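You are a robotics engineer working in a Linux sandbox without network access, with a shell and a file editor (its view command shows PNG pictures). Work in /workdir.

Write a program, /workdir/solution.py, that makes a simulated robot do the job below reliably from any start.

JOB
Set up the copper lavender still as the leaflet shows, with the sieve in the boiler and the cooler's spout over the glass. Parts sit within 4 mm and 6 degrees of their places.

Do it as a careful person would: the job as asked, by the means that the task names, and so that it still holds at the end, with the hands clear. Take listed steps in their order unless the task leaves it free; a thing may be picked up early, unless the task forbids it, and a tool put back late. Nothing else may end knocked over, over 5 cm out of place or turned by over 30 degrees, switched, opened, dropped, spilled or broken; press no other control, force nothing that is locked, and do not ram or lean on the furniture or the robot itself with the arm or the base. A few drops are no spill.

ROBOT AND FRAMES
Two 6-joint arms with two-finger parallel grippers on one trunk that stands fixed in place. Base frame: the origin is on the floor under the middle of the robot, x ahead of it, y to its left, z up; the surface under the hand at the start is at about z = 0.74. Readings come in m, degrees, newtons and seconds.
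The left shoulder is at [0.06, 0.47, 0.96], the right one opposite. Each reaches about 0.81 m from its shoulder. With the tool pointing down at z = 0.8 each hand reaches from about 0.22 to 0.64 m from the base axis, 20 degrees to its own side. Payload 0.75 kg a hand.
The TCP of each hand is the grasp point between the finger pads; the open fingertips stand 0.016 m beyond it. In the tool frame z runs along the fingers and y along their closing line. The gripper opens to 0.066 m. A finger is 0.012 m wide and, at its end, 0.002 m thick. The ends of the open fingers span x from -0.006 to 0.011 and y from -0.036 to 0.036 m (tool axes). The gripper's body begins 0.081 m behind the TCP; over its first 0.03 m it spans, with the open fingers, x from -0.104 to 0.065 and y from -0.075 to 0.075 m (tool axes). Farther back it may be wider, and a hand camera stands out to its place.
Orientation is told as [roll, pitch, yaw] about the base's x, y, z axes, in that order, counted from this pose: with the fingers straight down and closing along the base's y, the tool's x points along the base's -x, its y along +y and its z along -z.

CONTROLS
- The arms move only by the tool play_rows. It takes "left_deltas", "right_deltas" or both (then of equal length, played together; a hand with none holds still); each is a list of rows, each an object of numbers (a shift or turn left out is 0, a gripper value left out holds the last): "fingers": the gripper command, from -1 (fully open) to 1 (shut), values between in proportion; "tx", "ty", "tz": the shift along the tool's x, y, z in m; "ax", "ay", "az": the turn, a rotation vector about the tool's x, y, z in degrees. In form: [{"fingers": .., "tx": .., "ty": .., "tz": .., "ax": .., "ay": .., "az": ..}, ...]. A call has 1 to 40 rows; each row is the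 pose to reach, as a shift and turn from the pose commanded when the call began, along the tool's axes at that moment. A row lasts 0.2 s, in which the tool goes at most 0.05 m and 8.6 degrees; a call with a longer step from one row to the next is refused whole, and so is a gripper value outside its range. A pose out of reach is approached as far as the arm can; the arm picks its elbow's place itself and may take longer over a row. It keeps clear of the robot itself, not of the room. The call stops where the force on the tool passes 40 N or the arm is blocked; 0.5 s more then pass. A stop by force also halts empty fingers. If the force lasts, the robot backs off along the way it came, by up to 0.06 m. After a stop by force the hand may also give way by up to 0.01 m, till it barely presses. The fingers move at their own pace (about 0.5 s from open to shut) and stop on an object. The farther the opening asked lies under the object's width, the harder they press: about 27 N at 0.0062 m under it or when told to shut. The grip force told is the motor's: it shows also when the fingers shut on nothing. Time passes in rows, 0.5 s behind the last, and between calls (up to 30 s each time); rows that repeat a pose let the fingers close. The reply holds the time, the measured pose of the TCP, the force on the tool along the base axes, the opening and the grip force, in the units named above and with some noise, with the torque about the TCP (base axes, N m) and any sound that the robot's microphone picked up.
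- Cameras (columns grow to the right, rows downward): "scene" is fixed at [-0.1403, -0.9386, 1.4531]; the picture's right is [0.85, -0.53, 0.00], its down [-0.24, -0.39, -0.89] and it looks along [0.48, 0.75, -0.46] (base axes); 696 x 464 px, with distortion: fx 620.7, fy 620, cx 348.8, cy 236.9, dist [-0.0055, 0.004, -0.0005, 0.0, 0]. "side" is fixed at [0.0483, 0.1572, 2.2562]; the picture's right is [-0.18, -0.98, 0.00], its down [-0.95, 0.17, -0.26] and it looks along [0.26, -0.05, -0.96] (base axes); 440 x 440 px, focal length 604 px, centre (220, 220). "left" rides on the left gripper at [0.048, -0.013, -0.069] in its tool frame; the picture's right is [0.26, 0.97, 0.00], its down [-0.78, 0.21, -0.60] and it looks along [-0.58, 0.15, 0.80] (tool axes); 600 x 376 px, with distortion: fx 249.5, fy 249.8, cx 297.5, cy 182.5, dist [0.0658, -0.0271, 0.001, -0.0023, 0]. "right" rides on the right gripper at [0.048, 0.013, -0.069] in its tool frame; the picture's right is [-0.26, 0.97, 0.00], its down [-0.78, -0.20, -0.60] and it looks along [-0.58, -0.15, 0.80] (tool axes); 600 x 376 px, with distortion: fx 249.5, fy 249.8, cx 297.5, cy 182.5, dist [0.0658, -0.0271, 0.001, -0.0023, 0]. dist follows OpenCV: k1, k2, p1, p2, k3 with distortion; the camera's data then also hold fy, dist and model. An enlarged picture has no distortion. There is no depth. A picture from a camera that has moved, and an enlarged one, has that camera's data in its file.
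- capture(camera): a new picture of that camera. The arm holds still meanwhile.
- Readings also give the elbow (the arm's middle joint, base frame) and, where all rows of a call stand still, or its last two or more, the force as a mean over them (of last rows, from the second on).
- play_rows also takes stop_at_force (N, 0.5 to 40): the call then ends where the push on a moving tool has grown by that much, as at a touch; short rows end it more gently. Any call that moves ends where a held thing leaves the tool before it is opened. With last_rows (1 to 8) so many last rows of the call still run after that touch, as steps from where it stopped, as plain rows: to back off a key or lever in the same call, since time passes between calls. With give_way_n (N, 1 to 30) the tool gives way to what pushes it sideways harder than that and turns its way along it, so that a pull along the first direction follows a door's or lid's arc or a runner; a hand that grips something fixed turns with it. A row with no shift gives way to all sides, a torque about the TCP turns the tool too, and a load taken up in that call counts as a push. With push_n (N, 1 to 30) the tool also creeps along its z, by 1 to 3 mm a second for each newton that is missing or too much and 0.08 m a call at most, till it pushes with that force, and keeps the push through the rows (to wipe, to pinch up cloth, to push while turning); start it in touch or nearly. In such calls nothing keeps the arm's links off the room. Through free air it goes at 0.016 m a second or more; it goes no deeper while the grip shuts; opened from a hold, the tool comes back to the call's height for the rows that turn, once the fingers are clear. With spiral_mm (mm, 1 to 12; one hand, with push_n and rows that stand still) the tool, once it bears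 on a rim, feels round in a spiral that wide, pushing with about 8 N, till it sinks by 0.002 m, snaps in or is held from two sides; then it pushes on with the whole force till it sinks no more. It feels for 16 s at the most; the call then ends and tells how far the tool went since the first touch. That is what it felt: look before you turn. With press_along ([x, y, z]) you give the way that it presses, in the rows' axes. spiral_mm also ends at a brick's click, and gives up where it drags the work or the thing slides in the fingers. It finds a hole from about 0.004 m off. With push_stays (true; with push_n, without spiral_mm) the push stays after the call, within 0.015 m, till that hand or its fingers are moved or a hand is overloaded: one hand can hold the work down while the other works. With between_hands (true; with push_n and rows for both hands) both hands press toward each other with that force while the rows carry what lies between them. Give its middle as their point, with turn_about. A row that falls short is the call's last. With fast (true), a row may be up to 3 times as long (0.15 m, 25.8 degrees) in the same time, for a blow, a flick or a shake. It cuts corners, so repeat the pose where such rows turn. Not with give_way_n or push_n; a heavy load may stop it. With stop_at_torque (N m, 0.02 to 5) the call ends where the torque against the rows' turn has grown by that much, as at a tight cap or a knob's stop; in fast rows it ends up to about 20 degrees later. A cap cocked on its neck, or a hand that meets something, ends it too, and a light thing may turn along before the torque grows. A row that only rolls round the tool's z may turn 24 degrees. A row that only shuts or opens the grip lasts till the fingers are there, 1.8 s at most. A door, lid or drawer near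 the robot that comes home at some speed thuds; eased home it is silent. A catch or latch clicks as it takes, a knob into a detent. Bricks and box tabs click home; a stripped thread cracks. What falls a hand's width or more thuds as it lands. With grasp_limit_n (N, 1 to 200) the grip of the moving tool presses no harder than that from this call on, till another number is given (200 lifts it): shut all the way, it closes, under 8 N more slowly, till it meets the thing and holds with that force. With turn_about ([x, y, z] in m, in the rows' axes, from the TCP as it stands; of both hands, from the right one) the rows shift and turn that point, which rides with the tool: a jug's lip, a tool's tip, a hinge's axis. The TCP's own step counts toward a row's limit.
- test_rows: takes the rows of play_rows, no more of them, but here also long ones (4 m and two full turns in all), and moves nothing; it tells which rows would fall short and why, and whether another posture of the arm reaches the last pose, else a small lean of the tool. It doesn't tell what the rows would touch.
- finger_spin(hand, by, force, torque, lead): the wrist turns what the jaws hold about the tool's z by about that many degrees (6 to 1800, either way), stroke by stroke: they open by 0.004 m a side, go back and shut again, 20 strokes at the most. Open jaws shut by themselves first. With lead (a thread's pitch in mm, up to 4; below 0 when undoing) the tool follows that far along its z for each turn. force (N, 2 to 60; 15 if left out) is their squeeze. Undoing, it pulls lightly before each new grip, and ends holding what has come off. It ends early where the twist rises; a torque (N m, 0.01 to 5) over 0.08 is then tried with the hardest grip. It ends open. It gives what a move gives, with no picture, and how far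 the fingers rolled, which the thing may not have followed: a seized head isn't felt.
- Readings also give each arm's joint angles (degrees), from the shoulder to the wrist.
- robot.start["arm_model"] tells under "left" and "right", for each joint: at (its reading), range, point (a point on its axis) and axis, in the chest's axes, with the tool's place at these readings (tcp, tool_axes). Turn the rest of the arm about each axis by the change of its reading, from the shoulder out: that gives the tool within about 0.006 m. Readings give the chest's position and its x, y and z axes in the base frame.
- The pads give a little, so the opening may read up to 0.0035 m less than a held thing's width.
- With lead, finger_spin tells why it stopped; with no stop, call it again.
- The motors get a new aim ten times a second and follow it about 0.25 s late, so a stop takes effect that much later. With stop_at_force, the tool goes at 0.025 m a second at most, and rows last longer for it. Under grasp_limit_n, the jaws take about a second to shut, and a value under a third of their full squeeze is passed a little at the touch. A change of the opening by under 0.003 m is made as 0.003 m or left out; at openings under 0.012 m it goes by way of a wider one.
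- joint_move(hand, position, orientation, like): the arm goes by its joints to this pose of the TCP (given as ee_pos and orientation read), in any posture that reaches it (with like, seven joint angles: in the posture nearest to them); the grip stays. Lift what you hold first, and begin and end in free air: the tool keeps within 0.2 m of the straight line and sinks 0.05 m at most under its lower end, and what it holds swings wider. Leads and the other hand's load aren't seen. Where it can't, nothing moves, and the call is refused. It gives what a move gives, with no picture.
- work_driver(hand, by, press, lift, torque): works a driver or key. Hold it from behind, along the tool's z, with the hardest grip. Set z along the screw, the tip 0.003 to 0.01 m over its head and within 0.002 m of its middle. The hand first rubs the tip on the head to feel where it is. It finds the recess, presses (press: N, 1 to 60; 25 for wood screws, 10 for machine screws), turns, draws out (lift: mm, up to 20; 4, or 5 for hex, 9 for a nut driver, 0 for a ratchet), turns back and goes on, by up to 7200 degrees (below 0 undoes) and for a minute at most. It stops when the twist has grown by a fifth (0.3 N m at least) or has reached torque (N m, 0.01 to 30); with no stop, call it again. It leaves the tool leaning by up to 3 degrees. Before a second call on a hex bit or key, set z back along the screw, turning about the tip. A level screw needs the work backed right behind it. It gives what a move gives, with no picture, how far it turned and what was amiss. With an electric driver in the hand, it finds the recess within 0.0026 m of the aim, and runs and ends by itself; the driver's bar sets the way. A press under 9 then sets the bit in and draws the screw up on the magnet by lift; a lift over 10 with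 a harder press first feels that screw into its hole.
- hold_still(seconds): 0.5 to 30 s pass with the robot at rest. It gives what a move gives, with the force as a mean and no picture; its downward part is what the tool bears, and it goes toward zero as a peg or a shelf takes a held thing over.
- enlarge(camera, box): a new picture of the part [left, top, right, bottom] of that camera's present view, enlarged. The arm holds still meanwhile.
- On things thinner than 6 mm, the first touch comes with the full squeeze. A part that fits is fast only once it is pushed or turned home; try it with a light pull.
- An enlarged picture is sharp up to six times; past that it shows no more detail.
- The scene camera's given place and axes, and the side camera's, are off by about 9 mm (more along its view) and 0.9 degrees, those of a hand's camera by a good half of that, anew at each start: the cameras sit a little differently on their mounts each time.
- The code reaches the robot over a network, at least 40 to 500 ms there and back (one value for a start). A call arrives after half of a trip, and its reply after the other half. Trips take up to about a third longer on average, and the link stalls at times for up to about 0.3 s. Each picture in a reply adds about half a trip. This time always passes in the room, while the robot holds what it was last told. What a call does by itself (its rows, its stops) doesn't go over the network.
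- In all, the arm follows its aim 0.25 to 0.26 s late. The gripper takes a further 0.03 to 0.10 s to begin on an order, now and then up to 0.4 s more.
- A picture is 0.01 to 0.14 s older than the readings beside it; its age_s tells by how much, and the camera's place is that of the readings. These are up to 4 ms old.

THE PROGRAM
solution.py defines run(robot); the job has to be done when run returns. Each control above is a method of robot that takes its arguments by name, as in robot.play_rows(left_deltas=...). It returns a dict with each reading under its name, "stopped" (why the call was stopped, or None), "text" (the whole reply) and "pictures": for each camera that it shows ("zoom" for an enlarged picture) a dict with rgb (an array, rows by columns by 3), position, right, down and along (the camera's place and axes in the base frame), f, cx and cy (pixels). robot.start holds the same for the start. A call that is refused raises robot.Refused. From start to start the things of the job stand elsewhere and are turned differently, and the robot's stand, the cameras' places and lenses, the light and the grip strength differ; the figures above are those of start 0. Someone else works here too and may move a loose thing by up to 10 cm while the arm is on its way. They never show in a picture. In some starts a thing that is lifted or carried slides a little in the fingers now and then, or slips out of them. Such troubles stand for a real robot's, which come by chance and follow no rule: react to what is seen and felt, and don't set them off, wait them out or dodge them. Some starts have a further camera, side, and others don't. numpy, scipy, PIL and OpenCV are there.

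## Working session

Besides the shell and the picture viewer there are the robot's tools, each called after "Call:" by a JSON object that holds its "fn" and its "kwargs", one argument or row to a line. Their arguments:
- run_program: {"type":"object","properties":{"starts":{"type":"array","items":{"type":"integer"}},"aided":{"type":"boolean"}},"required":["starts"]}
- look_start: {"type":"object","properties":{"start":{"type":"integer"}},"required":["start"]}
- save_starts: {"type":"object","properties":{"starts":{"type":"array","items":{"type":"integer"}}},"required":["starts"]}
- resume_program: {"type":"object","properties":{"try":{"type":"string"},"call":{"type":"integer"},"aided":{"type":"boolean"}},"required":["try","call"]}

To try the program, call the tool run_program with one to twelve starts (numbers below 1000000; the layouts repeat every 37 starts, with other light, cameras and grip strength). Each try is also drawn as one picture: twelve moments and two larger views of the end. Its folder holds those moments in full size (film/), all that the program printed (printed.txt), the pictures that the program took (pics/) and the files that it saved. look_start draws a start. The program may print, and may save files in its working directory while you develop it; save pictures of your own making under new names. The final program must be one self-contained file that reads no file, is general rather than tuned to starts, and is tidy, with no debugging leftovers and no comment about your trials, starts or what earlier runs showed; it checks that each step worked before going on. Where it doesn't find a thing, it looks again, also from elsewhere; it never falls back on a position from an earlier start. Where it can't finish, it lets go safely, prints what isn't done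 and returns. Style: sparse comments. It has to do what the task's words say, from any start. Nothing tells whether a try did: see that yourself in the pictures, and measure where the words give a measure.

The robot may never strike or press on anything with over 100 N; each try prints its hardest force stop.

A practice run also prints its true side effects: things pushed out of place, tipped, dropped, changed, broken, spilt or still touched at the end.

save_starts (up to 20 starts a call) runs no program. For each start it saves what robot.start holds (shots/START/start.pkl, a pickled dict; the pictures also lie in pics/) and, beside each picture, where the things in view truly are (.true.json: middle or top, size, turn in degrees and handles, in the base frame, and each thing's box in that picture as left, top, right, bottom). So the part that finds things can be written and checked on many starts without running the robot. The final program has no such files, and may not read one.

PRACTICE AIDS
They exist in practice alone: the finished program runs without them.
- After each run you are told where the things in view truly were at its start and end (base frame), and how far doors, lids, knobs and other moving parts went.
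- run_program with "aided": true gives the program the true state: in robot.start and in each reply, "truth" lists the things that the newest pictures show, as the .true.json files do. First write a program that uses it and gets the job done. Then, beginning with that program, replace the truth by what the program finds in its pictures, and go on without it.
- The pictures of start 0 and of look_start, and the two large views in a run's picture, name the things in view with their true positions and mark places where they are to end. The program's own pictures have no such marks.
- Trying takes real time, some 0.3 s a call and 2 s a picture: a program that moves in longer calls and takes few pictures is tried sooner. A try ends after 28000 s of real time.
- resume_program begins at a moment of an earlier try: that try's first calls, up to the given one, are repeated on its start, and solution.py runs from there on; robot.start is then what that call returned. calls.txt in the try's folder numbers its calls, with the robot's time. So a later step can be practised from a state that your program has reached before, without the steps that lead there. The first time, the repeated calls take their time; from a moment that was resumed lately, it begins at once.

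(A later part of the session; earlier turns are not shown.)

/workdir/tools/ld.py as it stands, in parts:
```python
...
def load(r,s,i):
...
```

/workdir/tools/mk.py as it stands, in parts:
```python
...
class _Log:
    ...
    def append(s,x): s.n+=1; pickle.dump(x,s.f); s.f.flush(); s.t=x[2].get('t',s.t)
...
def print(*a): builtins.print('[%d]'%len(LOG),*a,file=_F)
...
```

```bash
cd /workdir; cat src/i_job.py src/hh_free.py; cat tools/replay.py tools/x6.py tools/mk.py
```

```text
# ---------------------------------------------------------------- the job

MOST_TROUBLES = 14


class Job:
    """Works through the parts in the leaflet's order, one move at a time."""

    def __init__(self, robot):
        self.cell, self.mishaps = Cell(robot), (Trouble, robot.Refused, ValueError)
        self.moves, self.troubles = collections.Counter(), collections.Counter()
        self.aside, self.fumbles, self.stuck = False, 0, None

    def undone(self):
        return [n for n in KIT if n not in self.cell.parts or not self.cell.parts[n].seated]

    def review(self):
        """Looks the still over from three sides. Parts that seem to be off count as undone again."""
        cell = self.cell
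        parts = [part for part in cell.parts.values() if part.seated]
        target = np.mean([part.centre() for part in parts], 0)
        for part in parts:
            part.doubt(1.5, 2)
        edges = [e for _ in range(3) for e in scan(cell, target, 0.33, 0.14, parts)[1]]
        for part in parts:
            support, count = agreement(edges, part)
            part.seated = confirm(cell, part, 0.004, 5 * DEG) and (count < 60 or support > LOST)
            part.misses = 0

    def straighten(self, part):
        """Turns the cooler in its seat if it needs that. Returns whether it did."""
        if not askew(self.cell, part, 2.5 if self.moves[part.name] < 5 else 3.5):
            return False
        hop = plan_twist(self.cell, part)
        print("===== twist", (misfit(self.cell, part) / UNITS).round(1), hop.total)  #dbg
        if not np.isfinite(hop.total):
            return False
        self.moves[part.name] += 1
        with hop.arm.trying(part.T @ hop.grip):
            twist(self.cell, hop, part)
        return True

    def choose(self):
        """The part to pick next, and whether it is only to be put aside. None if it need not be picked."""
        cell = self.cell
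        if len(cell.parts) < len(KIT):
            survey(cell)
        if any(part.seated and part.misses > 1 for part in cell.parts.values()):
            self.review()
        name, *later = self.undone()
        for other in later:
            if cell.parts[other].misses:
                inspect(cell, other)
        if self.stuck:
            part = inspect(cell, self.stuck)
            other = blocker(cell, part)
            return (inspect(cell, other.name), True) if other else (part, part.name != name)
        part, top = inspect(cell, name), name
        if self.straighten(part) or confirm(cell, part):
            return None, False
        while top in ABOVE and over_seat(cell, cell.parts[ABOVE[top]], 0.02):
            top = ABOVE[top]
        if top == name:
            top = next((n for n in later if not self.moves[n] and hemmed_in(cell, cell.parts[n])), name)
        return (part, False) if top == name else (inspect(cell, top), True)

    def unblock(self, part):
        """Helps a part that no grip can take: others are to be put aside for it, or it is pushed free."""
        if not self.stuck and blocker(self.cell, part):
            self.stuck = part.name
        elif self.moves[part.name] > 2 and not part.seated and hovering(self.cell, part) < 0.02:
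            shove(self.cell, part)

    def move(self):
        cell = self.cell
        part = cell.busy.held
        if part:
            self.fumbles += 1
            hop = plan(cell, part, self.aside, 2.5 * max(self.fumbles - 2, 0))
        else:
            part, self.aside = self.choose()
            if part is None:
                return
            self.moves[part.name] += 1
            print("=====", part.name, "aside" * self.aside, LOG.t)  #dbg
            try:
                self.fumbles, hop = 0, plan(cell, part, self.aside)
            except NoGrip:
                self.unblock(part)
                raise
            with hop.arm.trying(part.T @ hop.grip):
                pick(cell, hop, part)
        if part.name == self.stuck:
            self.stuck = None
        with hop.arm.trying(hop.tool_at_end):
            put_down(cell, hop, part)

    def attempt(self, step):
        """Does the step. Where it goes wrong, says so and gets clear. Returns whether it went well."""
        try:
            step()
            return True
        except self.mishaps as mishap:
            print(mishap)
        for _ in range(2):
            try:
                recover(self.cell)
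                break
            except self.mishaps as mishap:
                print(mishap)
        return False

    def assemble(self):
        """Returns whether the still stands complete."""
        if not any(self.attempt(self.cell.start) for _ in range(2)):
            return False
        for _ in range(4):
            while self.undone():
                name = self.undone()[0]
                if not self.attempt(self.move):
                    self.troubles[name] += 1 if len(self.cell.parts) == len(KIT) else 5
                    if self.troubles[name] % 4 == 0:
                        self.attempt(lambda: second_opinion(self.cell, name))
                if max([self.troubles[name], *self.moves.values()]) > MOST_TROUBLES:
                    return False
            if self.attempt(self.review) and not self.undone():
                return True
        return False

    def lay_down(self):
        """Sets down what is still held: at a free spot if it can, else straight below."""
        cell, arm = self.cell, self.cell.busy
        for _ in range(3):
            if arm.held:
                self.attempt(lambda: put_down(cell, plan(cell, arm.held, True), arm.held))
        if arm.held:
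            part = arm.held
            falls = np.arange(0, 0.4, 0.003)
            skin = carry(shifted(part.world(), -np.outer(falls, EZ)), part.shape.skin(0.01))
            fall = falls[np.argmax(gap(skin, 0, cell.things([part])) < 0.002)]
            arm.go(shifted(arm.tool.T, -EZ * fall), 0.04, free=False)
            release(cell, arm, part.world())

    def park(self):
        self.cell.travel(self.cell.busy, self.cell.parking(self.cell.busy))


def run(robot):
    job = Job(robot)
    done = job.assemble()
    job.attempt(job.lay_down)
    job.attempt(job.park)
    print("The still is set up." if done else "Not done: " + (", ".join(job.undone()) or "the last check"))
# ---------------------------------------------------------------- freeing a part that no grip can take

FINGERTIP = np.array([PAD_X, 0, 14]) * MM


def stack(cell, part):
    """The part and those that sit above it in the still, from the bottom up."""
    above = cell.parts.get(ABOVE.get(part.name))
    return [part] + (stack(cell, above) if part.seated and above and above.seated else [])


def blocker(cell, part):
    """The first part to put aside so that this one can be picked, if that would help."""
    others = [cell.parts[name] for name in KIT if name != part.name]
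    groups = [stack(cell, b) for b in others if norm((b.centre() - part.centre())[:2]) < 0.2]
    best, least = None, pick_cost(cell, part, part.T, cell.obstacles([part]))
    for group in filter(None, groups + [[b for b in others if b.seated]]):
        cost = pick_cost(cell, part, part.T, cell.obstacles([part] + group)) + SET_DOWN_COST * len(group)
        if cost < least and np.isfinite(pick_cost(cell, group[-1], group[-1].T, cell.obstacles(group[-1:]))):
            best, least = group[-1], cost
    return best


def strokes(cell, arm, part, way):
    """The first tool pose and the stroke of ever longer pushes that the shut fingers can give the part."""
    things, skin = cell.obstacles([part]), carry(part.T, part.shape.skin(0.005))
    turns = hand_turn(*grid(AROUND[::2], np.arange(0, 81, 10) * DEG, AROUND[::9]))
    behind = part.centre() + way * (((skin - part.centre()) @ way).min() - 0.01)
    starts = pose(behind - turns @ FINGERTIP, turns)

    def cost(T, among):
        Q = arm.joints(T)
        total = strain(Q)
        live = np.isfinite(total)
        if live.any():
            total[live] += tightness(arm_gap(arm, Q[live], 0, among) - 0.002)
        return total

    total = sum(cost(starts @ pose(-EZ * back), things + [part]) for back in (0, 0.025, 0.055))
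    for length in np.arange(0.02, 0.095, 0.01):
        starts, total = starts[np.isfinite(total)], total[np.isfinite(total)]
        total = total + 0.2 * cost(shifted(starts, way * length), things)
        if not np.isfinite(total).any() or gap((skin + way * (length - 0.01) + EZ * 0.005)[None], 0, things) < -MM:
            return
        yield starts[total.argmin()], way * length


def plan_shove(cell, part):
    """The arm, its first pose and its stroke that push the part to the best place, and the pose it gets there."""
    options = []
    for way in about(2, AROUND[::2]) @ EX:
        pushes = [(arm, *push) for arm in cell.arms for push in strokes(cell, arm, part, way)]
        if pushes:
            arm, start, stroke = max(pushes, key=lambda push: norm(push[2]))
            pushed = Part(part.name, shifted(part.T, stroke - 0.01 * way))
            T = shifted(pushed.T, -EZ * hovering(cell, pushed))
            reach = min(norm(pushed.centre() - a.shoulder) for a in cell.arms)
            cost = min(pick_cost(cell, part, T, cell.obstacles([part])), 25) + 60 * reach - 30 * norm(stroke)
            options.append((cost + 2 * cell.rng.random(), arm, start, stroke, T))
    if not options:
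        raise Trouble(f"the {part.name} can't be pushed free")
    return min(options, key=lambda option: option[0])[1:]


def shove(cell, part):
    """Pushes the part gently along the ground, and stops if it jams."""
    arm, start, stroke, rest = plan_shove(cell, part)
    print("shove", part.name, arm.name, (stroke / MM).round(), "tilt %.0f" % (angle(start[:3, 2], -EZ) / DEG))  #dbg
    cell.engage(arm)
    arm.set_opening(0, 0.02)
    cell.travel(arm, start @ pose(-EZ * 0.055))
    for back in (0.025, 0):
        watch(cell, arm, part)
        arm.go(start @ pose(-EZ * back), 0.05)
    for T in between(start, shifted(start, stroke), np.linspace(0, 1, int(norm(stroke) / 0.012) + 2)[1:]):
        arm.go(T, 0.02, free=False)
        print("pushed", (difference(T, arm.tool.T, FINGERTIP) / UNITS).round(1))  #dbg
        if norm(difference(T, arm.tool.T, FINGERTIP)[:3]) > 0.02:
            break
    part.T = rest
    arm.go(start, 0.05)
    arm.go(start @ pose(-EZ * 0.055), 0.05)
from dev import *
import S
def read_log(run):
    out=[]; f=open(glob.glob(f'/workdir/runs/*{run}/log.pkl')[-1] if not os.path.exists(run) else run,'rb')
    while True:
        try: out.append(pickle.load(f))
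        except EOFError: return out
def log_of(r,s): return read_log('/workdir/runs/%03d_start%d/log.pkl'%(r,s))
class Done(BaseException): pass
class Replay:
    class Refused(Exception): pass
    def __init__(s,L,upto=1e9): s.L=L; s.i=1; s.start=L[0][2]; s.upto=upto
    def __getattr__(s,n):
        def f(**k):
            if s.i>=min(len(s.L),s.upto): raise Done('end')
            m,kk,r=s.L[s.i]
            if m!=n: raise Done(f'diverged at {s.i}: {n} vs {m}')
            s.i+=1
            if 'refused' in r: raise s.Refused(r['refused'])
            return r
        return f
def pics(L,idx,out='../view/a.png',cols=2,scale=1):
    ims=[]
    for i in idx:
        im=list(L[i][2]['pictures'].values())[0]['rgb'].copy(); cv2.putText(im,str(i),(4,16),0,.6,(0,0,0),3); cv2.putText(im,str(i),(4,16),0,.6,(255,255,255),1); ims.append(im)
    mont(ims,out,cols,scale)
def shots(L,a,b): return [i for i in range(a,min(b+1,len(L))) if L[i][0] in('capture','enlarge')]
if __name__=='__main__':
    r,s,a,b=map(int,sys.argv[1:5]); L=log_of(r,s); idx=shots(L,a,b)
    if len(sys.argv)>5: idx=[i for i in idx if L[i][0]=='capture']
    pics(L,idx,cols=3 if len(idx)>4 else 2,scale=.7 if len(idx)>4 else 1)
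    for i in range(a,min(b+1,len(L))):
        n,k,x=L[i]
        if 't' in x and n=='play_rows':
            h=list(k)[0].split('_')[0]; print(i,h,len(k[h+'_deltas']),'t',x['t'],'w',x[h+'_gripper_width'],'F',x[h+'_grasp_force'],x[h+'_contact_force'],x['stopped'] or '',[l for l in x['text'].split('\n') if 'sound' in l.lower()])
def commands(L):
    """absolute commanded poses for each play_rows call"""
    C={}; out={}
    for i,(n,k,r) in enumerate(L):
        if n=='joint_move' and 'refused' not in r: C[k['hand']]=pose(k['position'],Rotation.from_euler('xyz',k['orientation'],degrees=True).as_matrix()@FINGERS_DOWN)
        if n=='play_rows':
            h=list(k)[0].split('_')[0]; out[i]=np.array([C[h]@pose([d['tx'],d['ty'],d['tz']],turn(np.array([d['ax'],d['ay'],d['az']])*DEG)) for d in k[h+'_deltas']]); C[h]=out[i][-1]
    return out
def rerun(r,s,upto=1e9,script=None,quiet=True):
    """runs the solution.py of that try on its log; returns the module's namespace"""
    L=log_of(r,s); src=open('/workdir/runs/%03d_start%d/solution.py'%(r,s)).read() if script is None else script
    ns={'__name__':'x'}; here=os.getcwd(); os.chdir('/tmp'); exec(compile(src,'solution.py','exec'),ns); os.chdir(here)
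    R=Replay(L,upto); ns['Rec']=lambda r:r; ns['print']=(lambda *a:None) if quiet else (lambda *a:print('[%d]'%R.i,*a)); ns['KEEP']=True
    class Seen(dict):
        def append(s,x):
            s[R.i]=x
            for k in list(s)[:-14]: del s[k]
    ns['SEEN']=Seen(); C=ns['Cell']; init=C.__init__
    def init2(self,robot): ns['cell']=self; init(self,robot)
    C.__init__=init2
    try: ns['run'](R)
    except Done as e: print(e)
    return ns
def show(ns,keys,which=(0,1),out='../view/a.png',cols=2,scale=1):
    ims=[overlay(v,ns['SEEN'][k][1],1,label=str(k)) for k in keys for j,v in enumerate(ns['SEEN'][k][0]) if j in which]
    mont(ims,out,cols,scale)
_run=run
def run(robot):
    import traceback,resource
    t0=time.time()
    try: _run(Rec(robot))
    except Exception: builtins.print(traceback.format_exc()[-300:]); print(traceback.format_exc())
    print('t',time.time()-t0,time.process_time(),LOG.t,resource.getrusage(0).ru_maxrss/1e3)
import sys; sys.path.insert(0,'/workdir/tools')
import build
REC='''
import pickle, time
class _Log:
    n=0; f=open('log.pkl','wb'); t=0
    def append(s,x): s.n+=1; pickle.dump(x,s.f); s.f.flush(); s.t=x[2].get('t',s.t)
    def __len__(s): return s.n
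LOG=_Log()
class Rec:
    def __init__(s,r): s.r=r; s.start=r.start; s.Refused=r.Refused; LOG.append(('start',{},r.start))
    def __getattr__(s,n):
        def f(**k):
            try: out=getattr(s.r,n)(**k)
            except s.Refused as e: LOG.append((n,k,{'refused':str(e)})); raise
            LOG.append((n,k,out)); return out
        return f
import builtins
_F=open('dbg.txt','w',buffering=1)
def print(*a): builtins.print('[%d]'%len(LOG),*a,file=_F)
np.set_printoptions(precision=4,suppress=True,linewidth=200)

'''
if __name__=='__main__':
    open('/workdir/solution.py','w').write(build.source()+REC+open(sys.argv[1]).read())
```

```bash
cd /workdir/runs/029_start432; ls; ls pics | tail -12; tail -75 calls.txt | cut -c1-150
```

```text
calls.txt
film
film.png
pics
printed.txt
solution.py
630_left.json
630_left.png
631_zoom.json
631_zoom.png
633_left.json
633_left.png
634_zoom.json
634_zoom.png
636_left.json
636_left.png
637_zoom.json
637_zoom.png
512 789.4 s play_rows
513 790.9 s play_rows
514 793.1 s play_rows
515 793.1 s capture
516 793.2 s enlarge
517 799.5 s play_rows
518 799.6 s capture
519 799.7 s enlarge
520 805.0 s play_rows
521 805.1 s capture
522 805.2 s enlarge
523 810.9 s play_rows
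524 818.5 s play_rows
525 818.5 s capture
526 818.6 s enlarge
527 820.9 s play_rows
528 821.0 s capture
529 821.1 s enlarge
530 822.9 s play_rows
531 823.0 s capture
532 824.7 s play_rows
533 826.2 s play_rows
534 827.7 s play_rows
535 834.2 s play_rows
536 835.6 s play_rows
537 836.4 s joint_move
538 839.8 s play_rows
539 839.9 s capture
540 840.0 s enlarge
541 844.6 s play_rows
542 844.6 s capture
543 844.7 s enlarge
544 853.0 s play_rows
545 853.1 s capture
546 853.2 s enlarge
547 858.5 s play_rows
548 858.5 s capture
549 858.6 s enlarge
550 869.6 s play_rows
551 869.7 s capture
552 869.8 s enlarge
553 874.4 s play_rows
554 874.4 s capture
555 874.5 s enlarge
556 878.3 s play_rows
557 878.4 s capture
558 878.5 s enlarge
559 881.6 s play_rows
560 881.7 s capture
561 881.8 s enlarge
562 885.8 s play_rows
563 885.9 s capture
564 886.0 s enlarge
565 893.0 s play_rows
566 898.7 s play_rows
567 898.8 s capture
568 898.9 s enlarge
569 901.5 s play_rows
570 901.6 s capture
571 901.7 s enlarge
572 904.4 s play_rows
573 904.4 s capture
574 904.5 s enlarge
575 917.8 s play_rows
576 917.8 s capture
577 917.9 s enlarge
578 921.8 s play_rows
579 921.9 s capture
580 922.0 s enlarge
581 958.7 s play_rows
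582 958.8 s capture
583 958.9 s enlarge
584 964.2 s play_rows
585 964.2 s capture
586 964.4 s enlarge
```

```bash
cd /workdir; cat src/h_handle.py; grep -n "def hunt" -A32 src/c_wfind.py
```

```text
# ---------------------------------------------------------------- picking and putting down

def unspun(part, T, like):
    """The pose T of a part, spun about its axis to be as near to `like` as may be, if it is round."""
    return pose(T[:3, 3], swing(like[:3, 2], T[:3, 2]) @ like[:3, :3]) if part.kind.round else T


def watch(cell, arm, part, close_up=True):
    """Looks at the part, and raises Trouble if it isn't where it was thought to be."""
    cell.observe(arm, [part], (part.centre(), part.shape.radius + 0.01) if close_up else None)
    if part.misses:
        raise Change(f"the {part.name} isn't where it was")


def grasp(cell, hop, part):
    arm = hop.arm

    def aim(back):
        return unspun(part, part.T, hop.start.T) @ hop.grip @ pose(-EZ * back)

    cell.engage(arm)
    arm.set_opening(wide_for(hop.width), 0.02)
    cell.travel(arm, aim(0.055))
    for back in (0.02, 0):
        watch(cell, arm, part)
        arm.go(aim(back), 0.06)
    watch(cell, arm, part, close_up=False)
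    arm.creep(aim(0), GRIP_POINT)
    arm.reached(aim(0), GRIP_POINT)
    arm.set_opening(hop.width + 0.004)
    arm.set_opening(max(hop.width - 0.01, 0), 0.004)
    print("closed", part.name, arm.opening, arm.squeeze, (difference(aim(0), arm.tool.T, GRIP_POINT) / UNITS).round(1))  #dbg
    if not -0.0045 < arm.opening - hop.width < 0.003 or arm.opening < 0.001:
        raise Trouble(f"the fingers didn't close well on the {part.name}")
    part.T, part.parent, arm.held, part.seated = inverse(arm.tool.T) @ part.T, arm.tool, part, False
    part.T[1, 3] -= carry(part.T, carry(hop.grip, GRIP_POINT))[1]
    part.as_planned, arm.held_width = part.T, arm.opening


def pick(cell, hop, part):
    grasp(cell, hop, part)
    hop.arm.go(shifted(hop.arm.tool.T, EZ * hop.start.lift), 0.05)
    check_hold(cell, hop.arm)


def twist(cell, hop, part):
    """Turns a part in its seat till it points the right way."""
    arm = hop.arm
    grasp(cell, hop, part)
    rest = nudged(part.world(), np.r_[np.zeros(5), -misfit(cell, part)[5]])
    try:
        for _ in range(2):
            arm.go(rest @ inverse(part.T), 0.015, free=False)
            if abs(misfit(cell, part)[5]) < DEG:
                break
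    finally:
        release(cell, arm, rest)


def slip(slide, pivot):
    """The spread of a held part's pose, which mostly slides along the pads and pivots between them."""
    return np.diag(np.r_[np.array([slide, 0.7, slide]) * MM, np.array([1.5, pivot, 1.5]) * DEG] ** 2)


def check_hold(cell, arm, must_see=True):
    """Measures how the part lies in the fingers, and raises Trouble if that calls for a new plan.
    Little is asked of the pictures once the part has sunk out of sight into its seat."""
    part = arm.held
    if not arm.still_holds():
        raise Change(f"the {part.name} has slipped out")
    before, part.pivot, part.cov = part.T, carry(inverse(part.T), GRIP_POINT), slip(1.5, 2)
    views, edges = cell.observe(arm, [part], (part.centre(), part.shape.radius + 0.01))
    worth, best = evidence(edges, part), part.T
    sunk = agreement(edges, part)[1] < 0.35 * sum(Edges(view, part, [], 1).count for view in views)
    for pivot in [] if sunk else np.array([0, 18, -18, 36, -36, 54, -54, 72, -72, 90, -90]) * DEG:
        part.T, part.cov = nudged(before, np.r_[0, 0, 0, EY * pivot], part.pivot), slip(5, 8)
        fit([view for view in views if view.wide], [part], [part], cell.things(), rounds=2, keep=False)
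        rival = evidence(fit(views, [part], [part], cell.things(), wide=False, rounds=2, keep=False))
        if rival > worth + (0.04 if worth < 0.4 or cell.witness else 0.15):
            print("rival", pivot / DEG, "%.2f > %.2f" % (rival, worth), (difference(part.T, before, part.pivot) / UNITS).round(1))  #dbg
            worth, best = rival, part.T
        if worth > 0.4:
            break
    part.T = best if worth > 0.25 else before
    moved = difference(part.T, unspun(part, part.as_planned, part.T), part.pivot)
    part.pivot, part.misses = part.shape.centre, 0
    print("sunk", part.name, "%.2f" % worth) if sunk else None  #dbg
    if worth <= 0.25 and must_see and not sunk:
        raise Trouble(f"the {part.name} can't be made out in the fingers")
    if norm(moved[:3]) > 0.003 or norm(moved[3:]) > 5 * DEG:
        part.as_planned = part.T
        raise Change(f"the {part.name} has shifted in the fingers")


def put_down(cell, hop, part):
    arm, end = hop.arm, hop.end
    depth = part.kind.depth if end.deep else 0

    def aim(height):
        T = seat_of(cell, part.name) if end.is_seat else end.T
        return shifted(unspun(part, T, hop.tool_at_end @ part.T), EZ * height) @ inverse(part.T)

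    def lag(height):
        return difference(arm.tool.T, aim(height), part.T[:3, 3])[2]

    cell.travel(arm, aim(end.lift))
    if part.kind is NECK and end.T[2, 2] > 0.9:
        cell.call_witness(carry(part.world(), NECK_MARKS))
    check_hold(cell, arm, end.deep)
    above = max(depth + 0.004, end.drop)
    arm.creep(aim(end.lift), part.T[:3, 3], 0.002)
    arm.go(aim(above), 0.05)
    if end.deep:
        check_hold(cell, arm)
        arm.creep(aim(above), part.T[:3, 3])
    for height in [*np.arange(depth - 0.012, 0.008, -0.025), end.drop] if above > end.drop else []:
        arm.go(aim(height - 0.001), 0.03, free=False)
        if lag(height) > 0.0012:
            arm.go(aim(height - 0.001 - min(lag(height), 0.004)), 0.03, free=False)
        if end.deep:
            check_hold(cell, arm)
            print("down", part.name, height, (difference(arm.tool.T, aim(height), part.T[:3, 3]) / UNITS).round(1))  #dbg
            if lag(height) > 0.0045:
                raise Trouble(f"the {part.name} doesn't go in")
    print("let go", part.name, (difference(arm.tool.T, aim(end.drop), part.T[:3, 3]) / UNITS).round(1))  #dbg
    arm.reached(aim(end.drop), part.T[:3, 3])
    release(cell, arm, aim(0) @ part.T)
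    # The cooler's spout may be out of sight from here, so it is confirmed by later looks.
    if end.is_seat and part.kind is not COOLER:
        watch(cell, arm, part)
        confirm(cell, part)


def release(cell, arm, rest):
    """Lets go of the held part, which should come to lie at the pose `rest`."""
    part = arm.held
    part.T, part.parent, arm.held = part.world(), None, None
    try:
        withdraw(cell, arm)
    finally:
        part.T = rest
        part.doubt(2, 3)


def withdraw(cell, arm):
    """Opens the fingers as far as there is room, and draws them back."""
    things, start = cell.obstacles(), arm.tool.T
    openings = np.linspace(min(arm.opening + 0.005, FULL_OPENING), wide_for(arm.opening + 0.001), 6)
    for back in (0.02, 0.055):
        Q = arm.joints(between(arm.tool.T, start @ pose(-EZ * back), [0, 0.5, 1]))
        room = [arm_gap(arm, Q, w, things).min() + 0.03 * w for w in openings]
        if openings[np.argmax(room)] > arm.opening + 0.003:
            arm.set_opening(openings[np.argmax(room)], 0.005)
        arm.go(start @ pose(-EZ * back), 0.05)


def misfit(cell, part):
    T = part.world()
    return difference(T, unspun(part, seat_of(cell, part.name), T), part.pivot)


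def askew(cell, part, by):
    """Whether the part is the cooler and sits in its seat, but is turned by more than `by` degrees."""
    d = misfit(cell, part)
    sits = norm(part.T[:3, 3] - seat_of(cell, part.name)[:3, 3]) < 0.003 and angle(part.T[:3, 2], EZ) < 3 * DEG
    return part.kind is COOLER and sits and abs(d[5]) > by * DEG


def confirm(cell, part, shift=0.003, tilt=4 * DEG):
    """Notes whether the part sits in its seat, and returns that."""
    d = misfit(cell, part)
    part.seated = norm(d[:3]) < shift and norm(d[3:]) < tilt
    print("misfit", part.name, (d / UNITS).round(1), part.seated) if norm(d[:3]) < 0.03 else None  #dbg
    if part.seated:
        part.doubt(0.6, 0.5)
    return part.seated


def over_seat(cell, part, within):
    """Whether the part is about in its seat, or above it."""
    d = part.centre() - carry(seat_of(cell, part.name), part.shape.centre)
    return norm(d[:2]) < within and d[2] > -0.01


def recover(cell):
    """Brings the working arm clear of everything, whatever it was doing."""
    arm, part = cell.busy, cell.busy.held
    if part and not arm.still_holds():
        part.T, part.parent, arm.held = part.world(), None, None
        below = shifted(part.T, -EZ * hovering(cell, part))
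        part.T = seat_of(cell, part.name) if over_seat(cell, part, 0.04) else below
        part.doubt(3, 7)
    load = carry(part.T, part.shape.skin(0.01)) if arm.held else None
    rises = np.arange(0, 0.11, 0.01)
    Q = arm.joints(shifted(arm.tool.T, np.outer(rises, EZ)))
    clear = np.minimum(arm_gap(arm, Q, arm.opening, cell.things([arm.held]), load), 0.012)
    if clear[0] < 0.012 and arm.held:
        arm.go(shifted(arm.tool.T, EZ * rises[np.argmax(np.where(Q[:, 2] > 20 * DEG, clear, -1))]), 0.04)
    elif clear[0] < 0.012:
        withdraw(cell, arm)
    for arm in cell.arms:
        if arm.adrift:
            arm.jump(shifted(arm.holding_pose(), arm.shoulder))
126:def hunt(maps, shape, T, slacks, rng, is_round=False, weights=np.ones(6), most=80):
127-    """Narrows many guessed poses down to the likeliest few."""
128-    for slack, finer in zip(slacks, slacks[1:] + slacks[-1:]):
129-        T = T[distinct(T, likeness(maps, shape, T, slack), shape, 0.015, most, is_round)]
130-        for size in (0.7, 0.4):
131-            T = jittered(T, 24, np.r_[[slack] * 3, [slack / shape.radius] * 3] * size * weights, shape.centre, rng)
132-            score = likeness(maps, shape, T, finer).reshape(-1, 24)
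133-            T = T[score.argmax(1) + 24 * np.arange(len(score))]
134-        most //= 2
135-    score = score.max(1)
136-    best = distinct(T, score, shape, 0.02, most, is_round)
137-    return T[best], score[best]
```

```bash
cd /workdir; cat > /tmp/m.py <<'E'
import cv2,glob,numpy as np,json
fs=[f for f in sorted(glob.glob('/workdir/runs/029_start432/pics/*.png')) if 'zoom' not in f][-16:]
ims=[]
for f in fs:
    im=cv2.resize(cv2.imread(f),(400,250)); cv2.putText(im,f.split('/')[-1],(4,16),0,.55,(0,0,0),3); cv2.putText(im,f.split('/')[-1],(4,16),0,.55,(255,255,255),1); ims.append(im)
    j=json.load(open(f[:-3]+'json')); p=np.array(j['position']); a=np.array(j['along']); print(f.split('/')[-1],p.round(2),(p+a*(0.76-p[2])/a[2]).round(2))
cv2.imwrite('/workdir/view/a.png',np.vstack([np.hstack(ims[i:i+4]) for i in range(0,16,4)]))
E
python /tmp/m.py; cat src/e_cell.py
```

```text
588_right.png [ 0.38 -0.24  0.94] [ 0.89 -0.16  0.76]
591_right.png [ 0.49 -0.34  1.04] [ 0.81 -0.29  0.76]
594_right.png [ 0.47 -0.14  1.1 ] [ 0.65 -0.61  0.76]
597_right.png [ 0.55 -0.56  1.06] [ 0.6  -0.48  0.76]
600_right.png [ 0.31 -0.03  1.05] [ 1.19 -0.41  0.76]
604_right.png [ 0.26 -0.29  1.  ] [ 2.17 -0.57  0.76]
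607_right.png [ 0.2  -0.22  1.1 ] [ 0.7  -0.67  0.76]
610_right.png [ 0.1  -0.18  1.07] [ 0.92 -0.2   0.76]
613_right.png [0.29 0.08 1.05] [ 0.81 -0.11  0.76]
617_left.png [0.49 0.23 1.17] [0.6  0.54 0.76]
620_left.png [0.33 0.15 1.15] [0.44 0.58 0.76]
623_left.png [0.23 0.03 1.16] [0.52 0.27 0.76]
627_left.png [0.59 0.16 1.02] [0.73 0.28 0.76]
630_left.png [0.62 0.33 0.96] [0.71 0.27 0.76]
633_left.png [0.51 0.18 0.9 ] [1.38 0.07 0.76]
636_left.png [0.58 0.11 0.97] [0.77 0.29 0.76]
# ---------------------------------------------------------------- the work cell

PARK = np.array([0.33, 0.5, 1.12])
WORK_AREA = np.array([0.57, -0.05, 0.78])
EASIER = np.array([0, 0, 4, 0, 0, 0]) * DEG
UNSEEN = Body("unseen", Shape(box((200, 900), (-900, 900), (0, 125), drawn=False)), pose(EZ * TABLE_Z))
TRUNK = Body("trunk", Shape(box((-200, 185), (-650, 650), (0, 150), drawn=False),
                            *[box((-20, 145), (y - 85, y + 85), (150, 260), drawn=False) for y in (-470, 470)]),
             pose(EZ * TABLE_Z))
LOST, SURE, CALIBRATED = 0.17, 0.33, 0.54


def gap(P, radii, things, floor=TABLE_Z, far=0.03):
    """How far each set of balls stays from the floor and the things."""
    out = np.minimum((P[..., 2] - radii).min(-1) - floor, far)
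    flat, r = P.reshape(-1, 3), np.broadcast_to(radii, P.shape[:2]).ravel()
    for body in things:
        corners = carry(body.world(), np.c_[tuple(grid(*zip(body.shape.low, body.shape.high)))])
        near = np.nonzero(flat[:, 2] - r < corners[:, 2].max() + far)[0]
        for k in (1, 0):
            near = near[(flat[near, k] + r[near] > corners[:, k].min() - far)
                        & (flat[near, k] - r[near] < corners[:, k].max() + far)]
        if len(near):
            d = body.shape.distance(carry(inverse(body.world()), flat[near]), far + r[near].max()) - r[near]
            np.minimum.at(out, near // P.shape[1], d)
    return out


def arm_gap(arm, Q, opening, things, load=None):
    """How far the forearm, the hand and its load (points in tool axes) stay from things at the joints Q,
    and from the trunk, which the robot guards by its plain readings."""
    if len(Q) > 300:
        return np.concatenate([arm_gap(arm, q, opening, things, load) for q in np.array_split(Q, 2)])
    balls = hand_balls(opening)
    if load is not None:
        balls = np.r_[balls, np.c_[load, np.zeros(len(load))]]
    elbow, wrist, read, _ = links(Q)
    forearm = arm.shoulder + elbow[:, None] + (wrist - elbow)[:, None] * np.linspace(0, 0.85, 5)[:, None]
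    P = np.concatenate([carry(arm.place(Q), balls[:, :3]), forearm], 1)
    return np.minimum(gap(P, np.r_[balls[:, 3], [0.04] * 5], things),
                      gap(carry(shifted(read, arm.shoulder), balls[:, :3]), balls[:, 3], [TRUNK], floor=0))


SEEN, KEEP = [], False  #dbg
class Cell:
    """The arms and what is known of the things before them."""

    def __init__(self, robot):
        self.arms = [Arm(robot, "right"), Arm(robot, "left")]
        self.rng = np.random.default_rng(0)
        self.board = self.stand = self.sought = None
        self.parts, self.looked = {}, []
        self.busy, self.witness, self.watched = self.arms[0], None, None

    def other(self, arm):
        return self.arms[arm is self.arms[0]]

    def in_the_way(self, arm):
        """The limbs of the other arm, while both are out."""
        return self.other(arm).limbs() if self.witness else []

    def things(self, but=()):
        known = [self.board, self.stand, *self.parts.values()]
        return [b for b in known if b is not None and b not in but]

    def obstacles(self, but=()):
        """The things, the leaflet's easels, and the room that parts not yet found may take up."""
        easels = [Body("easels", EASELS, self.board.T)] if self.board else []
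        unknown = [self.sought or UNSEEN] if len(self.parts) < len(KIT) else []
        return self.things(but) + easels + unknown

    # -- moving through free air

    def route(self, arm, goal, margin):
        """Joint rows to the tool pose `goal`, rising on the way no more than needed; None if there is no way."""
        things = self.obstacles([arm.held]) + self.in_the_way(arm)
        load = None if arm.held is None else carry(arm.held.T, arm.held.shape.skin(0.01))
        ends, vias = [(arm.tool.T, arm.q), (goal, arm.joints(goal))], []
        last = ends[1][1]
        if not np.isfinite(strain(last + EASIER)) or arm_gap(arm, last[None], arm.opening, things, load) < 0:
            return None
        for T, q in ends:
            inward = unit((arm.shoulder - T[:3, 3]) * [1, 1, 0])
            rise, back = grid([0.025, 0.05, 0.08, 0.12, 0.17, 0.23], [0, 0.5, 1.2])
            steps = np.outer(rise, EZ) + np.outer(rise * back, inward)
            steps = np.r_[steps, -np.outer([0.03, 0.06, 0.1], T[:3, 2])]
            Q = arm.joints(shifted(T, steps))
            easy = np.isfinite(strain(Q + EASIER)) & (np.abs(Q - q).max(1) < 1.2)
            start = arm_gap(arm, q[None], arm.opening, things, load)[0]
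            way = q + (Q - q)[:, None] * np.linspace(0.2, 1, 5)[:, None]
            clear = arm_gap(arm, way.reshape(-1, 6), arm.opening, things, load).reshape(-1, 5)
            ok = easy & (clear.min(1) > min(margin, start) - 0.002) & (clear[:, -1] > margin)
            vias.append([(0, q)] * int(start > 0.6 * margin) + list(zip(norm(steps)[ok], Q[ok])))
        pairs = sorted(((la + lb, a, b) for la, a in vias[0] for lb, b in vias[1]), key=lambda p: p[0])
        for _, a, b in pairs[:40] + pairs[40::6]:
            n = int(np.abs(b - a).max() / (3 * DEG)) + 2
            clear = arm_gap(arm, a + np.outer(np.linspace(0, 1, n), b - a), arm.opening, things, load)
            if clear.min() > min(margin, clear[0], clear[-1]) - 0.002:
                return self.timed(arm, [arm.q, a, b, last])
        return None

    @staticmethod
    def timed(arm, corners):
        rows = []
        for a, b in zip(corners, corners[1:]):
            way = norm(np.diff(links(a + np.outer(np.linspace(0, 1, 6), b - a))[2][:, :3, 3], axis=0)).sum()
            seconds = max(way / (0.14 if arm.held else 0.2), np.abs(b - a).max() / (28 * DEG))
            if seconds > 0:
                rows.append(a + np.outer(eased(int(seconds / 0.2) + 2), b - a))
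        return np.concatenate(rows)

    def drive(self, arm, goal):
        for margin in (0.025, 0.012):
            Q = self.route(arm, goal, margin)
            if Q is not None:
                return arm.follow(Q)
        raise Trouble(f"the {arm.name} arm finds no free way")

    def travel(self, arm, goal):
        self.engage(arm)
        self.drive(arm, goal)

    @staticmethod
    def parking(arm):
        return pose(PARK * [1, arm.side, 1], hand_turn(0, 10 * DEG))

    def engage(self, arm):
        """Only one arm is out at a time, except that the other may watch what it holds."""
        if self.witness and not arm.held:
            self.drive(self.witness, self.parking(self.witness))
            self.witness = None
        if self.busy is not arm:
            self.drive(self.busy, self.parking(self.busy))
        self.busy = arm

    # -- looking

    def vantages(self, arm, marks, distance, used=(), slant=28):
        """Tool poses that show the marks above the fingers, and their costs; new directions are cheaper."""
        target = marks.mean(0)
        to = target - arm.shoulder
        veer, tilt, spin = grid(np.arange(-90, 91, 22.5) * DEG, (slant + np.arange(-53, 28, 10)) * DEG,
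                                np.array([-90, -45, 0, 45, 90]) * DEG)
        R = hand_turn(math.atan2(to[1], to[0]) + veer, tilt, spin - veer)
        sight = R @ arm.mount.T[:3, :3] @ unit([0, -0.42, 1])
        T = pose(target - distance * sight - R @ arm.mount.T[:3, 3], R)
        Q = arm.joints(T)
        cost = 2 * strain(Q) + 0.25 * norm(Q - arm.q) + 3 * (angle(sight, -EZ) - slant * DEG) ** 2 + 5 * norm(to)
        live, limbs = np.isfinite(cost), self.in_the_way(arm)
        cost[live] += np.where(arm_gap(arm, Q[live], arm.opening, self.obstacles() + limbs) > 0.025, 0, np.inf)
        for earlier in used:
            cost += 3 * np.exp(-(angle(sight, earlier) / (25 * DEG)) ** 2)
        for mark in marks:
            cost += np.any([b.shape.blocks(carry(inverse(b.world()), target - distance * sight),
                                           carry(inverse(b.world()), mark))
                            for b in self.things([self.busy.held]) + limbs], 0)
        order = np.argsort(cost)[:min(30, np.isfinite(cost).sum())]
        return T[order], cost[order]

    def face(self, target, distance, used=(), arms=None):
        """Brings a hand's camera to look at the target. Returns that arm."""
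        self.engage(self.busy)
        marks = target + np.array([(0, 0, 10), (20, 0, 0), (-10, 17, 0), (-10, -17, 0)]) * MM
        options = [(c + 0.6 * (arm is not self.busy), arm, T) for arm in arms or self.arms
                   for T, c in zip(*self.vantages(arm, marks, distance, used))]
        for _, arm, T in sorted(options, key=lambda o: o[0]):
            Q = self.route(arm, T, 0.025)
            if Q is not None:
                self.engage(arm)
                arm.follow(Q)
                return arm
        raise Trouble("no camera can be brought to look there")

    def call_witness(self, marks):
        """Brings the idle arm to watch the marks from the side, if it can get there."""
        if self.witness and norm(marks.mean(0) - self.watched) < 0.08:
            return
        arm = self.other(self.busy)
        before, self.witness, self.watched = self.witness, arm, marks.mean(0)
        for T in self.vantages(arm, marks, 0.34, [self.busy.tool.T[:3, 2]], slant=55)[0]:
            Q = self.route(arm, T, 0.025)
            if Q is not None:
                return arm.follow(Q)
        self.witness = before

    def observe(self, arm, subjects=(), close_up=None):
        """Takes pictures, one enlarged about the point and radius of close_up, and fits the arm and all parts
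        in sight to them. The subjects are sought more widely. Returns the pictures and the fitted edges."""
        lookers, views = [arm, self.witness] if self.witness else [arm], []
        loose, things = [b for b in subjects if b is not arm.held], self.things()
        for looker in lookers:
            wide = looker.picture()
            for view in [wide] + (looker.close_up(wide, *close_up) if close_up else []):
                view.screens += self.in_the_way(looker)
                views.append(view)
        wides = [view for view in views if view.wide]
        in_sight = [b for b in self.parts.values() if any(view.faces(b) for view in wides)]
        free = [looker.tool for looker in lookers] + in_sight
        priors = [f.T for f in free]
        for looker, view in zip(lookers, wides):
            fit([view], self.things([arm.held]), [looker.tool] + loose, things, rounds=2, keep=False)
        if arm.held:
            fit(views, [arm.held], [arm.held], things, rounds=2, keep=False)
        guesses = [f.T for f in free]
        for f, T in zip(free, priors):
            f.T = T
        edges = fit(views, things, free, wide=False, rounds=2, guess=guesses)
        tool = arm.tool  #dbg
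        print("witness", (difference(free[1].T, priors[1]) / UNITS).round(1), *["| %s %.2f/%d" % (b.name[:8], *agreement([e for e in edges if e.view.frame.parent is free[1]], b)) for b in things]) if self.witness else None  #dbg
        print(arm.name, "observe", (difference(tool.T, priors[0]) / UNITS).round(1), "sd", (np.sqrt(np.diag(tool.cov)) / UNITS).round(1), *["| %s %.2f/%d" % (b.name[:8], *agreement(edges, b)) + (" %s" % (difference(b.T, priors[free.index(b)], b.pivot) / UNITS).round(1) if b in subjects else "") for b in things if agreement(edges, b)[1] > 10])  #dbg
        SEEN.append((views, edges) if KEEP else None)  #dbg
        for looker in lookers:
            looker.learn(looker.tool)
        for part in in_sight:
            part.cov = part.cov + part.play
            support, count = agreement(edges, part)
            if count > 30:
                part.misses = part.misses + 1 if support < LOST else 0
        return views, edges

    def find_stand(self, arm):
        """Finds the stand in the arm's picture. The first finding fixes where the board is taken to be."""
        used = []
        for attempt in range(5):
            target = WORK_AREA if self.stand is None else self.stand.centre()
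            self.face(target, 0.45, used, [arm])
            if arm.mount_support < CALIBRATED:
                arm.calibrate()
            view = arm.picture()
            used.append(unit(target - view.eye()))
            if arm.mount_support < CALIBRATED and attempt < 2:
                continue
            x, y, yaw = grid(np.arange(-0.15, 0.15, 0.01), np.arange(-0.3, 0.3, 0.01), np.arange(-16, 17, 8) * DEG)
            guesses = pose(np.c_[x + target[0], y + target[1], 0 * x + TABLE_Z + 0.012], about(2, yaw))
            T, score = hunt([EdgeMap(view, 0.45)], STAND, guesses, [0.01, 0.006, 0.003], self.rng,
                            weights=np.array([1, 1, 1.5, 0.6, 0.6, 1]), most=120)
            print(arm.name, "stand", T[0, :3, 3].round(3), score[:3].round(2))  #dbg
            first = self.stand is None
            if first:
                level = pose(np.r_[T[0, :2, 3], TABLE_Z + 0.012], about(2, math.atan2(T[0, 1, 0], T[0, 0, 0])))
                self.stand = Body("stand", STAND, level)
                self.board = Body("board", BOARD, level @ inverse(STAND_ON_BOARD))
            views = [view] + arm.close_up(view, carry(T[0], STAND.centre), 0.12)
            tool = arm.tool
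            tool.T, tool.cov = self.stand.T @ inverse(T[0]) @ tool.T, spread(12, 2.5)
            support = agreement(fit(views, self.things(), [tool]), self.stand)[0]
            print("support", support)  #dbg
            if support > 0.3:
                return arm.learn(tool)
            arm.renew()
            if first:
                self.stand = self.board = None
        raise Trouble("the stand was not found")

    def start(self):
        for arm in self.arms:
            arm.jump(self.parking(arm))
        for arm in self.arms:
            self.find_stand(arm)
```

View /workdir/view/a.png

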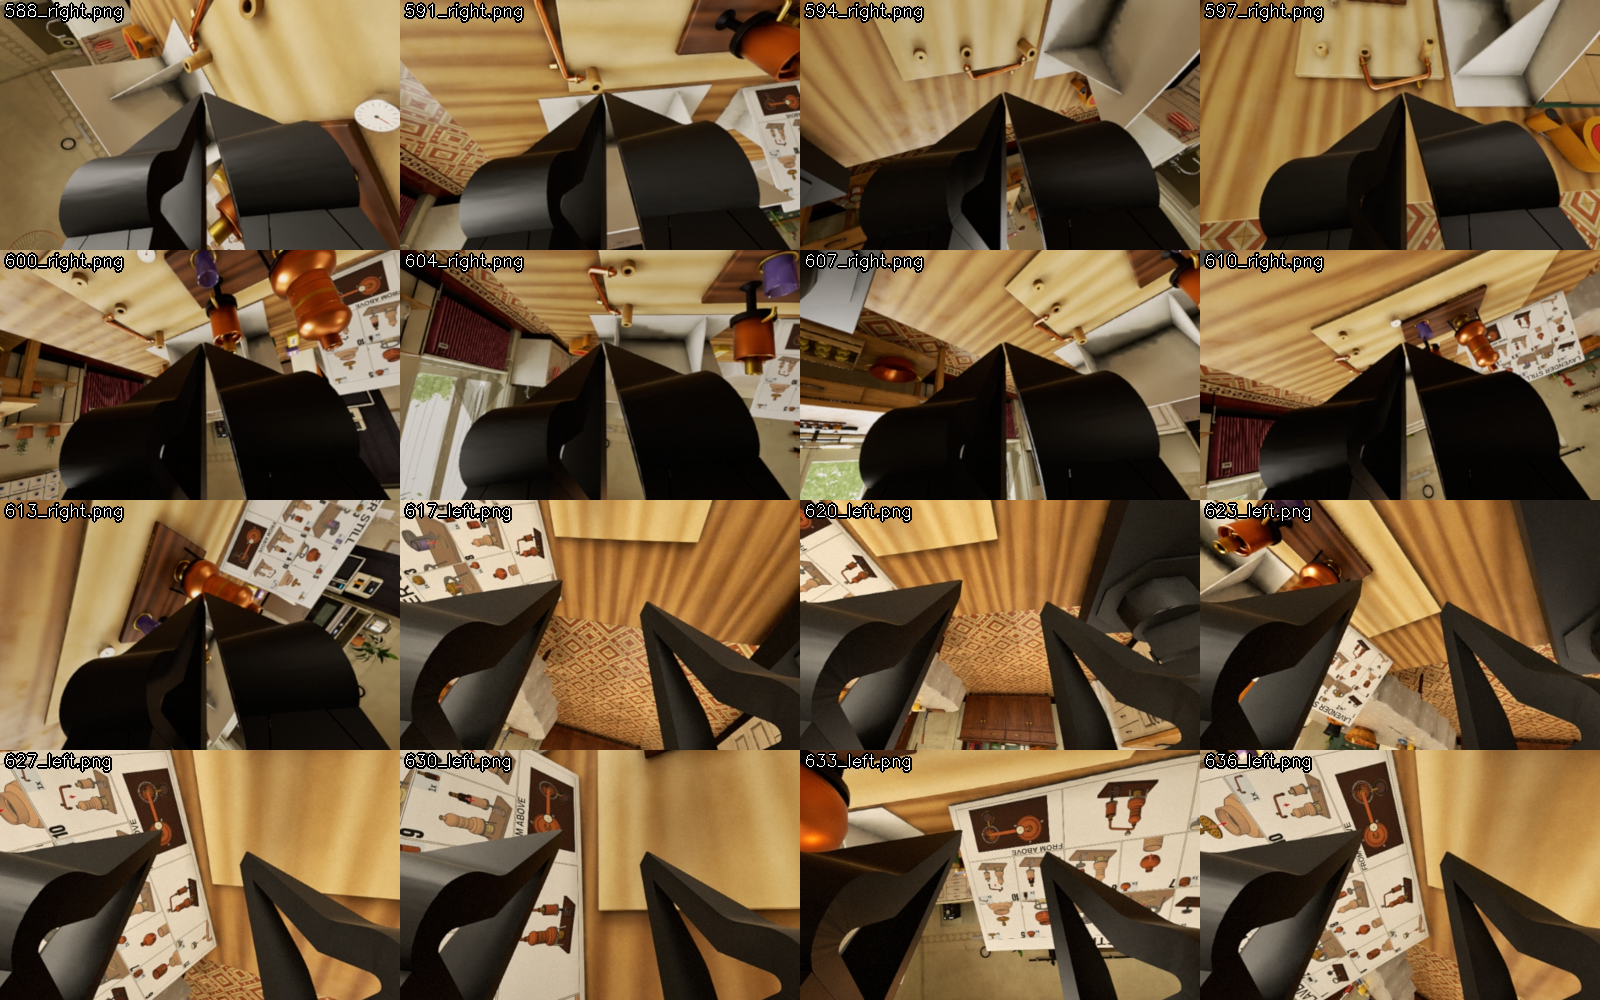

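```bash
cd /workdir; cp solution.py bak/final_029.py; cd tools; python mk.py x6.py; cat mkres.py; cat ../src/c_wfind.py | sed -n 1,125p
```

```text
import sys,subprocess
r,s,n=map(int,sys.argv[1:4])
open('/tmp/xres.py','w').write(open('/workdir/tools/x6.py').read().replace('Rec(robot)','Rec(Resumed(robot))')+f'''
class Resumed:
    def __init__(s,r):
        s.r=r; s.Refused=r.Refused; s.f=open('/workdir/runs/{r:03d}_start{s}/log.pkl','rb'); s.start=pickle.load(s.f)[2]; s.i=0
    def __getattr__(s,n):
        def f(**k):
            if s.i>={n}: return getattr(s.r,n)(**k)
            s.i+=1; m,kk,out=pickle.load(s.f); assert m==n,(s.i,m,n)
            if 'refused' in out: raise s.Refused(out['refused'])
            return out
        return f
''')
subprocess.run([sys.executable,'/workdir/tools/mk.py','/tmp/xres.py'])
# ---------------------------------------------------------------- finding shapes anywhere in pictures

def sphere(n):
    z = 1 - (2 * np.arange(n) + 1) / n
    a = np.arange(n) * math.pi * (3 - math.sqrt(5))
    return np.c_[np.sqrt(1 - z * z) * np.cos(a), np.sqrt(1 - z * z) * np.sin(a), z]


SIGHTS = sphere(260)
SLANTS = 8


def sketch(shape, k):
    """Some edge points and their tangents, as seen from the direction SIGHTS[k]."""
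    if k not in shape.sketches:
        eye = shape.centre + SIGHTS[k] * 0.4
        P, D, N, rim, ok = (np.concatenate(x) for x in zip(*[s.outline(eye) for s in shape.solids if s.drawn]))
        ok = np.nonzero(ok & (norm(np.cross(D, SIGHTS[k])) > 0.2))[0]
        ok = ok[~shape.blocks(P[ok] + 0.3 * MM * N[ok] + 1.2 * MM * SIGHTS[k], eye)]
        ok = ok[np.argsort(~rim[ok], kind="stable")]
        cells = np.round(P[ok] @ swing(EZ, SIGHTS[k])[:, :2] / (2.5 * MM)).astype(int) @ [1, 4096]
        ok = np.sort(ok[np.unique(cells, return_index=True)[1]])
        ok = np.repeat(ok, 1 + rim[ok])
        ok = ok[np.linspace(0, len(ok) - 1, 48).astype(int)]
        shape.sketches[k] = np.r_[P[ok], D[ok]].astype(np.float32)
    return shape.sketches[k]


def silhouette(view, body, image, value, grow):
    W = body.world()
    for solid in body.shape.solids:
        pieces = solid.pieces() if view.faces(body) else []
        for P in pieces:
            uv = view.project(carry(W, P))
            uv = uv[uv[:, 0] > -9e3]
            if len(uv) > 2:
                hull = cv2.convexHull(np.round(uv).astype(np.int32))
                cv2.fillConvexPoly(image, hull, value)
                cv2.polylines(image, [hull], True, value, grow)


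class EdgeMap:
    """A view's edges by slant, without those that known things account for."""

    def __init__(self, view, distance, backdrop=(), covers=()):
        self.view, self.scale = view, view.f[0] / distance
        xx, xy, yy = np.moveaxis(view.tensor, 2, 0)
        slant = 0.5 * np.arctan2(2 * xy, xx - yy)
        b = np.sqrt((xx + yy) / 2 + np.hypot((xx - yy) / 2, xy))
        at = np.dstack(np.meshgrid(*map(np.arange, view.size)))
        step = np.dstack([np.cos(slant), np.sin(slant)])
        a, c = view.sample(b, at - step), view.sample(b, at + step)
        bend = np.maximum(2 * b - a - c, 0)
        strength = ((b >= a) & (b >= c)) * b * b / (b * b + 50) * bend / (bend + 0.6)
        for body in backdrop:
            for uv in np.round(Edges(view, body, backdrop, 1, 1.5).uv).astype(int).tolist():
                cv2.circle(strength, uv, 2, 0, -1)
        self.open = np.ones(b.shape, np.uint8)
        for body in list(covers) + view.screens:
            silhouette(view, body, self.open, 0, 4)
        self.open[[0, -1]] = self.open[:, [0, -1]] = 0
        self.on = strength * self.open > 0.03
        self.strength, self.slant = strength[self.on], slant[self.on]
        self.bold = self.strength * b[self.on] ** 2 / (b[self.on] ** 2 + 200)
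        self.fields = {}

    def image(self, values):
        out = np.zeros(self.on.shape, np.float32)
        out[self.on] = values
        return out

    def field(self, slack):
        """Per slant, how much better than chance (in hundredths) an edge within `slack` of each pixel is."""
        if slack not in self.fields:
            r = max(slack * self.scale, 1.0)
            disc = cv2.getStructuringElement(cv2.MORPH_ELLIPSE, (2 * int(r * 0.8 + 0.5) + 1,) * 2)
            fits = np.cos(self.slant - math.pi * (np.arange(SLANTS)[:, None] / SLANTS + 0.5)) ** 2
            near = [cv2.GaussianBlur(cv2.dilate(self.image(layer), disc), (0, 0), r / 2)
                    for layer in 100 * self.strength * (fits * fits * fits) ** 2]
            chance = cv2.blur(sum(near) / SLANTS, (int(2 * r + 0.012 * self.scale),) * 2)
            self.fields[slack] = np.rint((np.array(near) - 0.7 * chance) * self.open).astype(np.int8)
        return self.fields[slack]

    def pixels(self, uv):
        x, y = np.moveaxis(np.clip(uv + 0.5, 0, self.view.size - 1).astype(np.int32), -1, 0)
        return y, x

    def match(self, shape, T, slack):
        """For each pose: the summed response of the shape's sketch, and how much of it is in sight."""
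        view, out = self.view, np.zeros((2, len(T)))
        live = np.nonzero(view.inside(view.project(carry(T, shape.centre)), -0.5 * shape.radius * self.scale))[0]
        for rows in np.array_split(live, len(live) // 1500 + 1) if len(live) else []:
            M = (inverse(view.frame.world()) @ T[rows]).astype(np.float32)
            sights, which = np.unique(((inverse(M)[:, :3, 3] - shape.centre) @ SIGHTS.T).argmax(1), return_inverse=True)
            Q = np.array([sketch(shape, k) for k in sights])[which] @ np.swapaxes(M[:, :3, :3], 1, 2)
            P, D = Q[:, :48] + M[:, None, :3, 3], Q[:, 48:]
            xy = P[..., :2] / np.maximum(P[..., 2:], 1e-3)
            t = D[..., :2] - xy * D[..., 2:]
            k = np.rint(np.arctan2(t[..., 1], t[..., 0]) * (SLANTS / math.pi)).astype(np.int32) % SLANTS
            y, x = self.pixels(view.on_picture(xy))
            out[:, rows] = self.field(slack)[k, y, x].mean(1) / 100, self.open[y, x].mean(1)
        return out


def likeness(maps, shape, T, slack):
    response, seen = sum(m.match(shape, T, slack) for m in maps)
    return response / (seen + 0.25 + 0.05 * len(maps))


def jittered(T, copies, deviation, pivot, rng):
    T = np.repeat(T, copies, 0)
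    d = rng.standard_normal((len(T), 6)) * deviation
    d[::copies] = 0
    R = turn(d[:, 3:]) @ T[:, :3, :3]
    return pose(carry(T, pivot) + d[:, :3] - R @ pivot, R)


def distinct(T, score, shape, cell, most, is_round):
    """The best poses, at most one from each cell of places and turns."""
    order = np.argsort(-score)[:60 * most]
    axes = T[order, :3, 2] if is_round else np.c_[T[order, :3, 2], T[order, :3, 0]]
    key = np.c_[carry(T[order], shape.centre) / cell, axes * 1.5]
    return order[np.sort(np.unique(np.round(key), axis=0, return_index=True)[1])[:most]]
```

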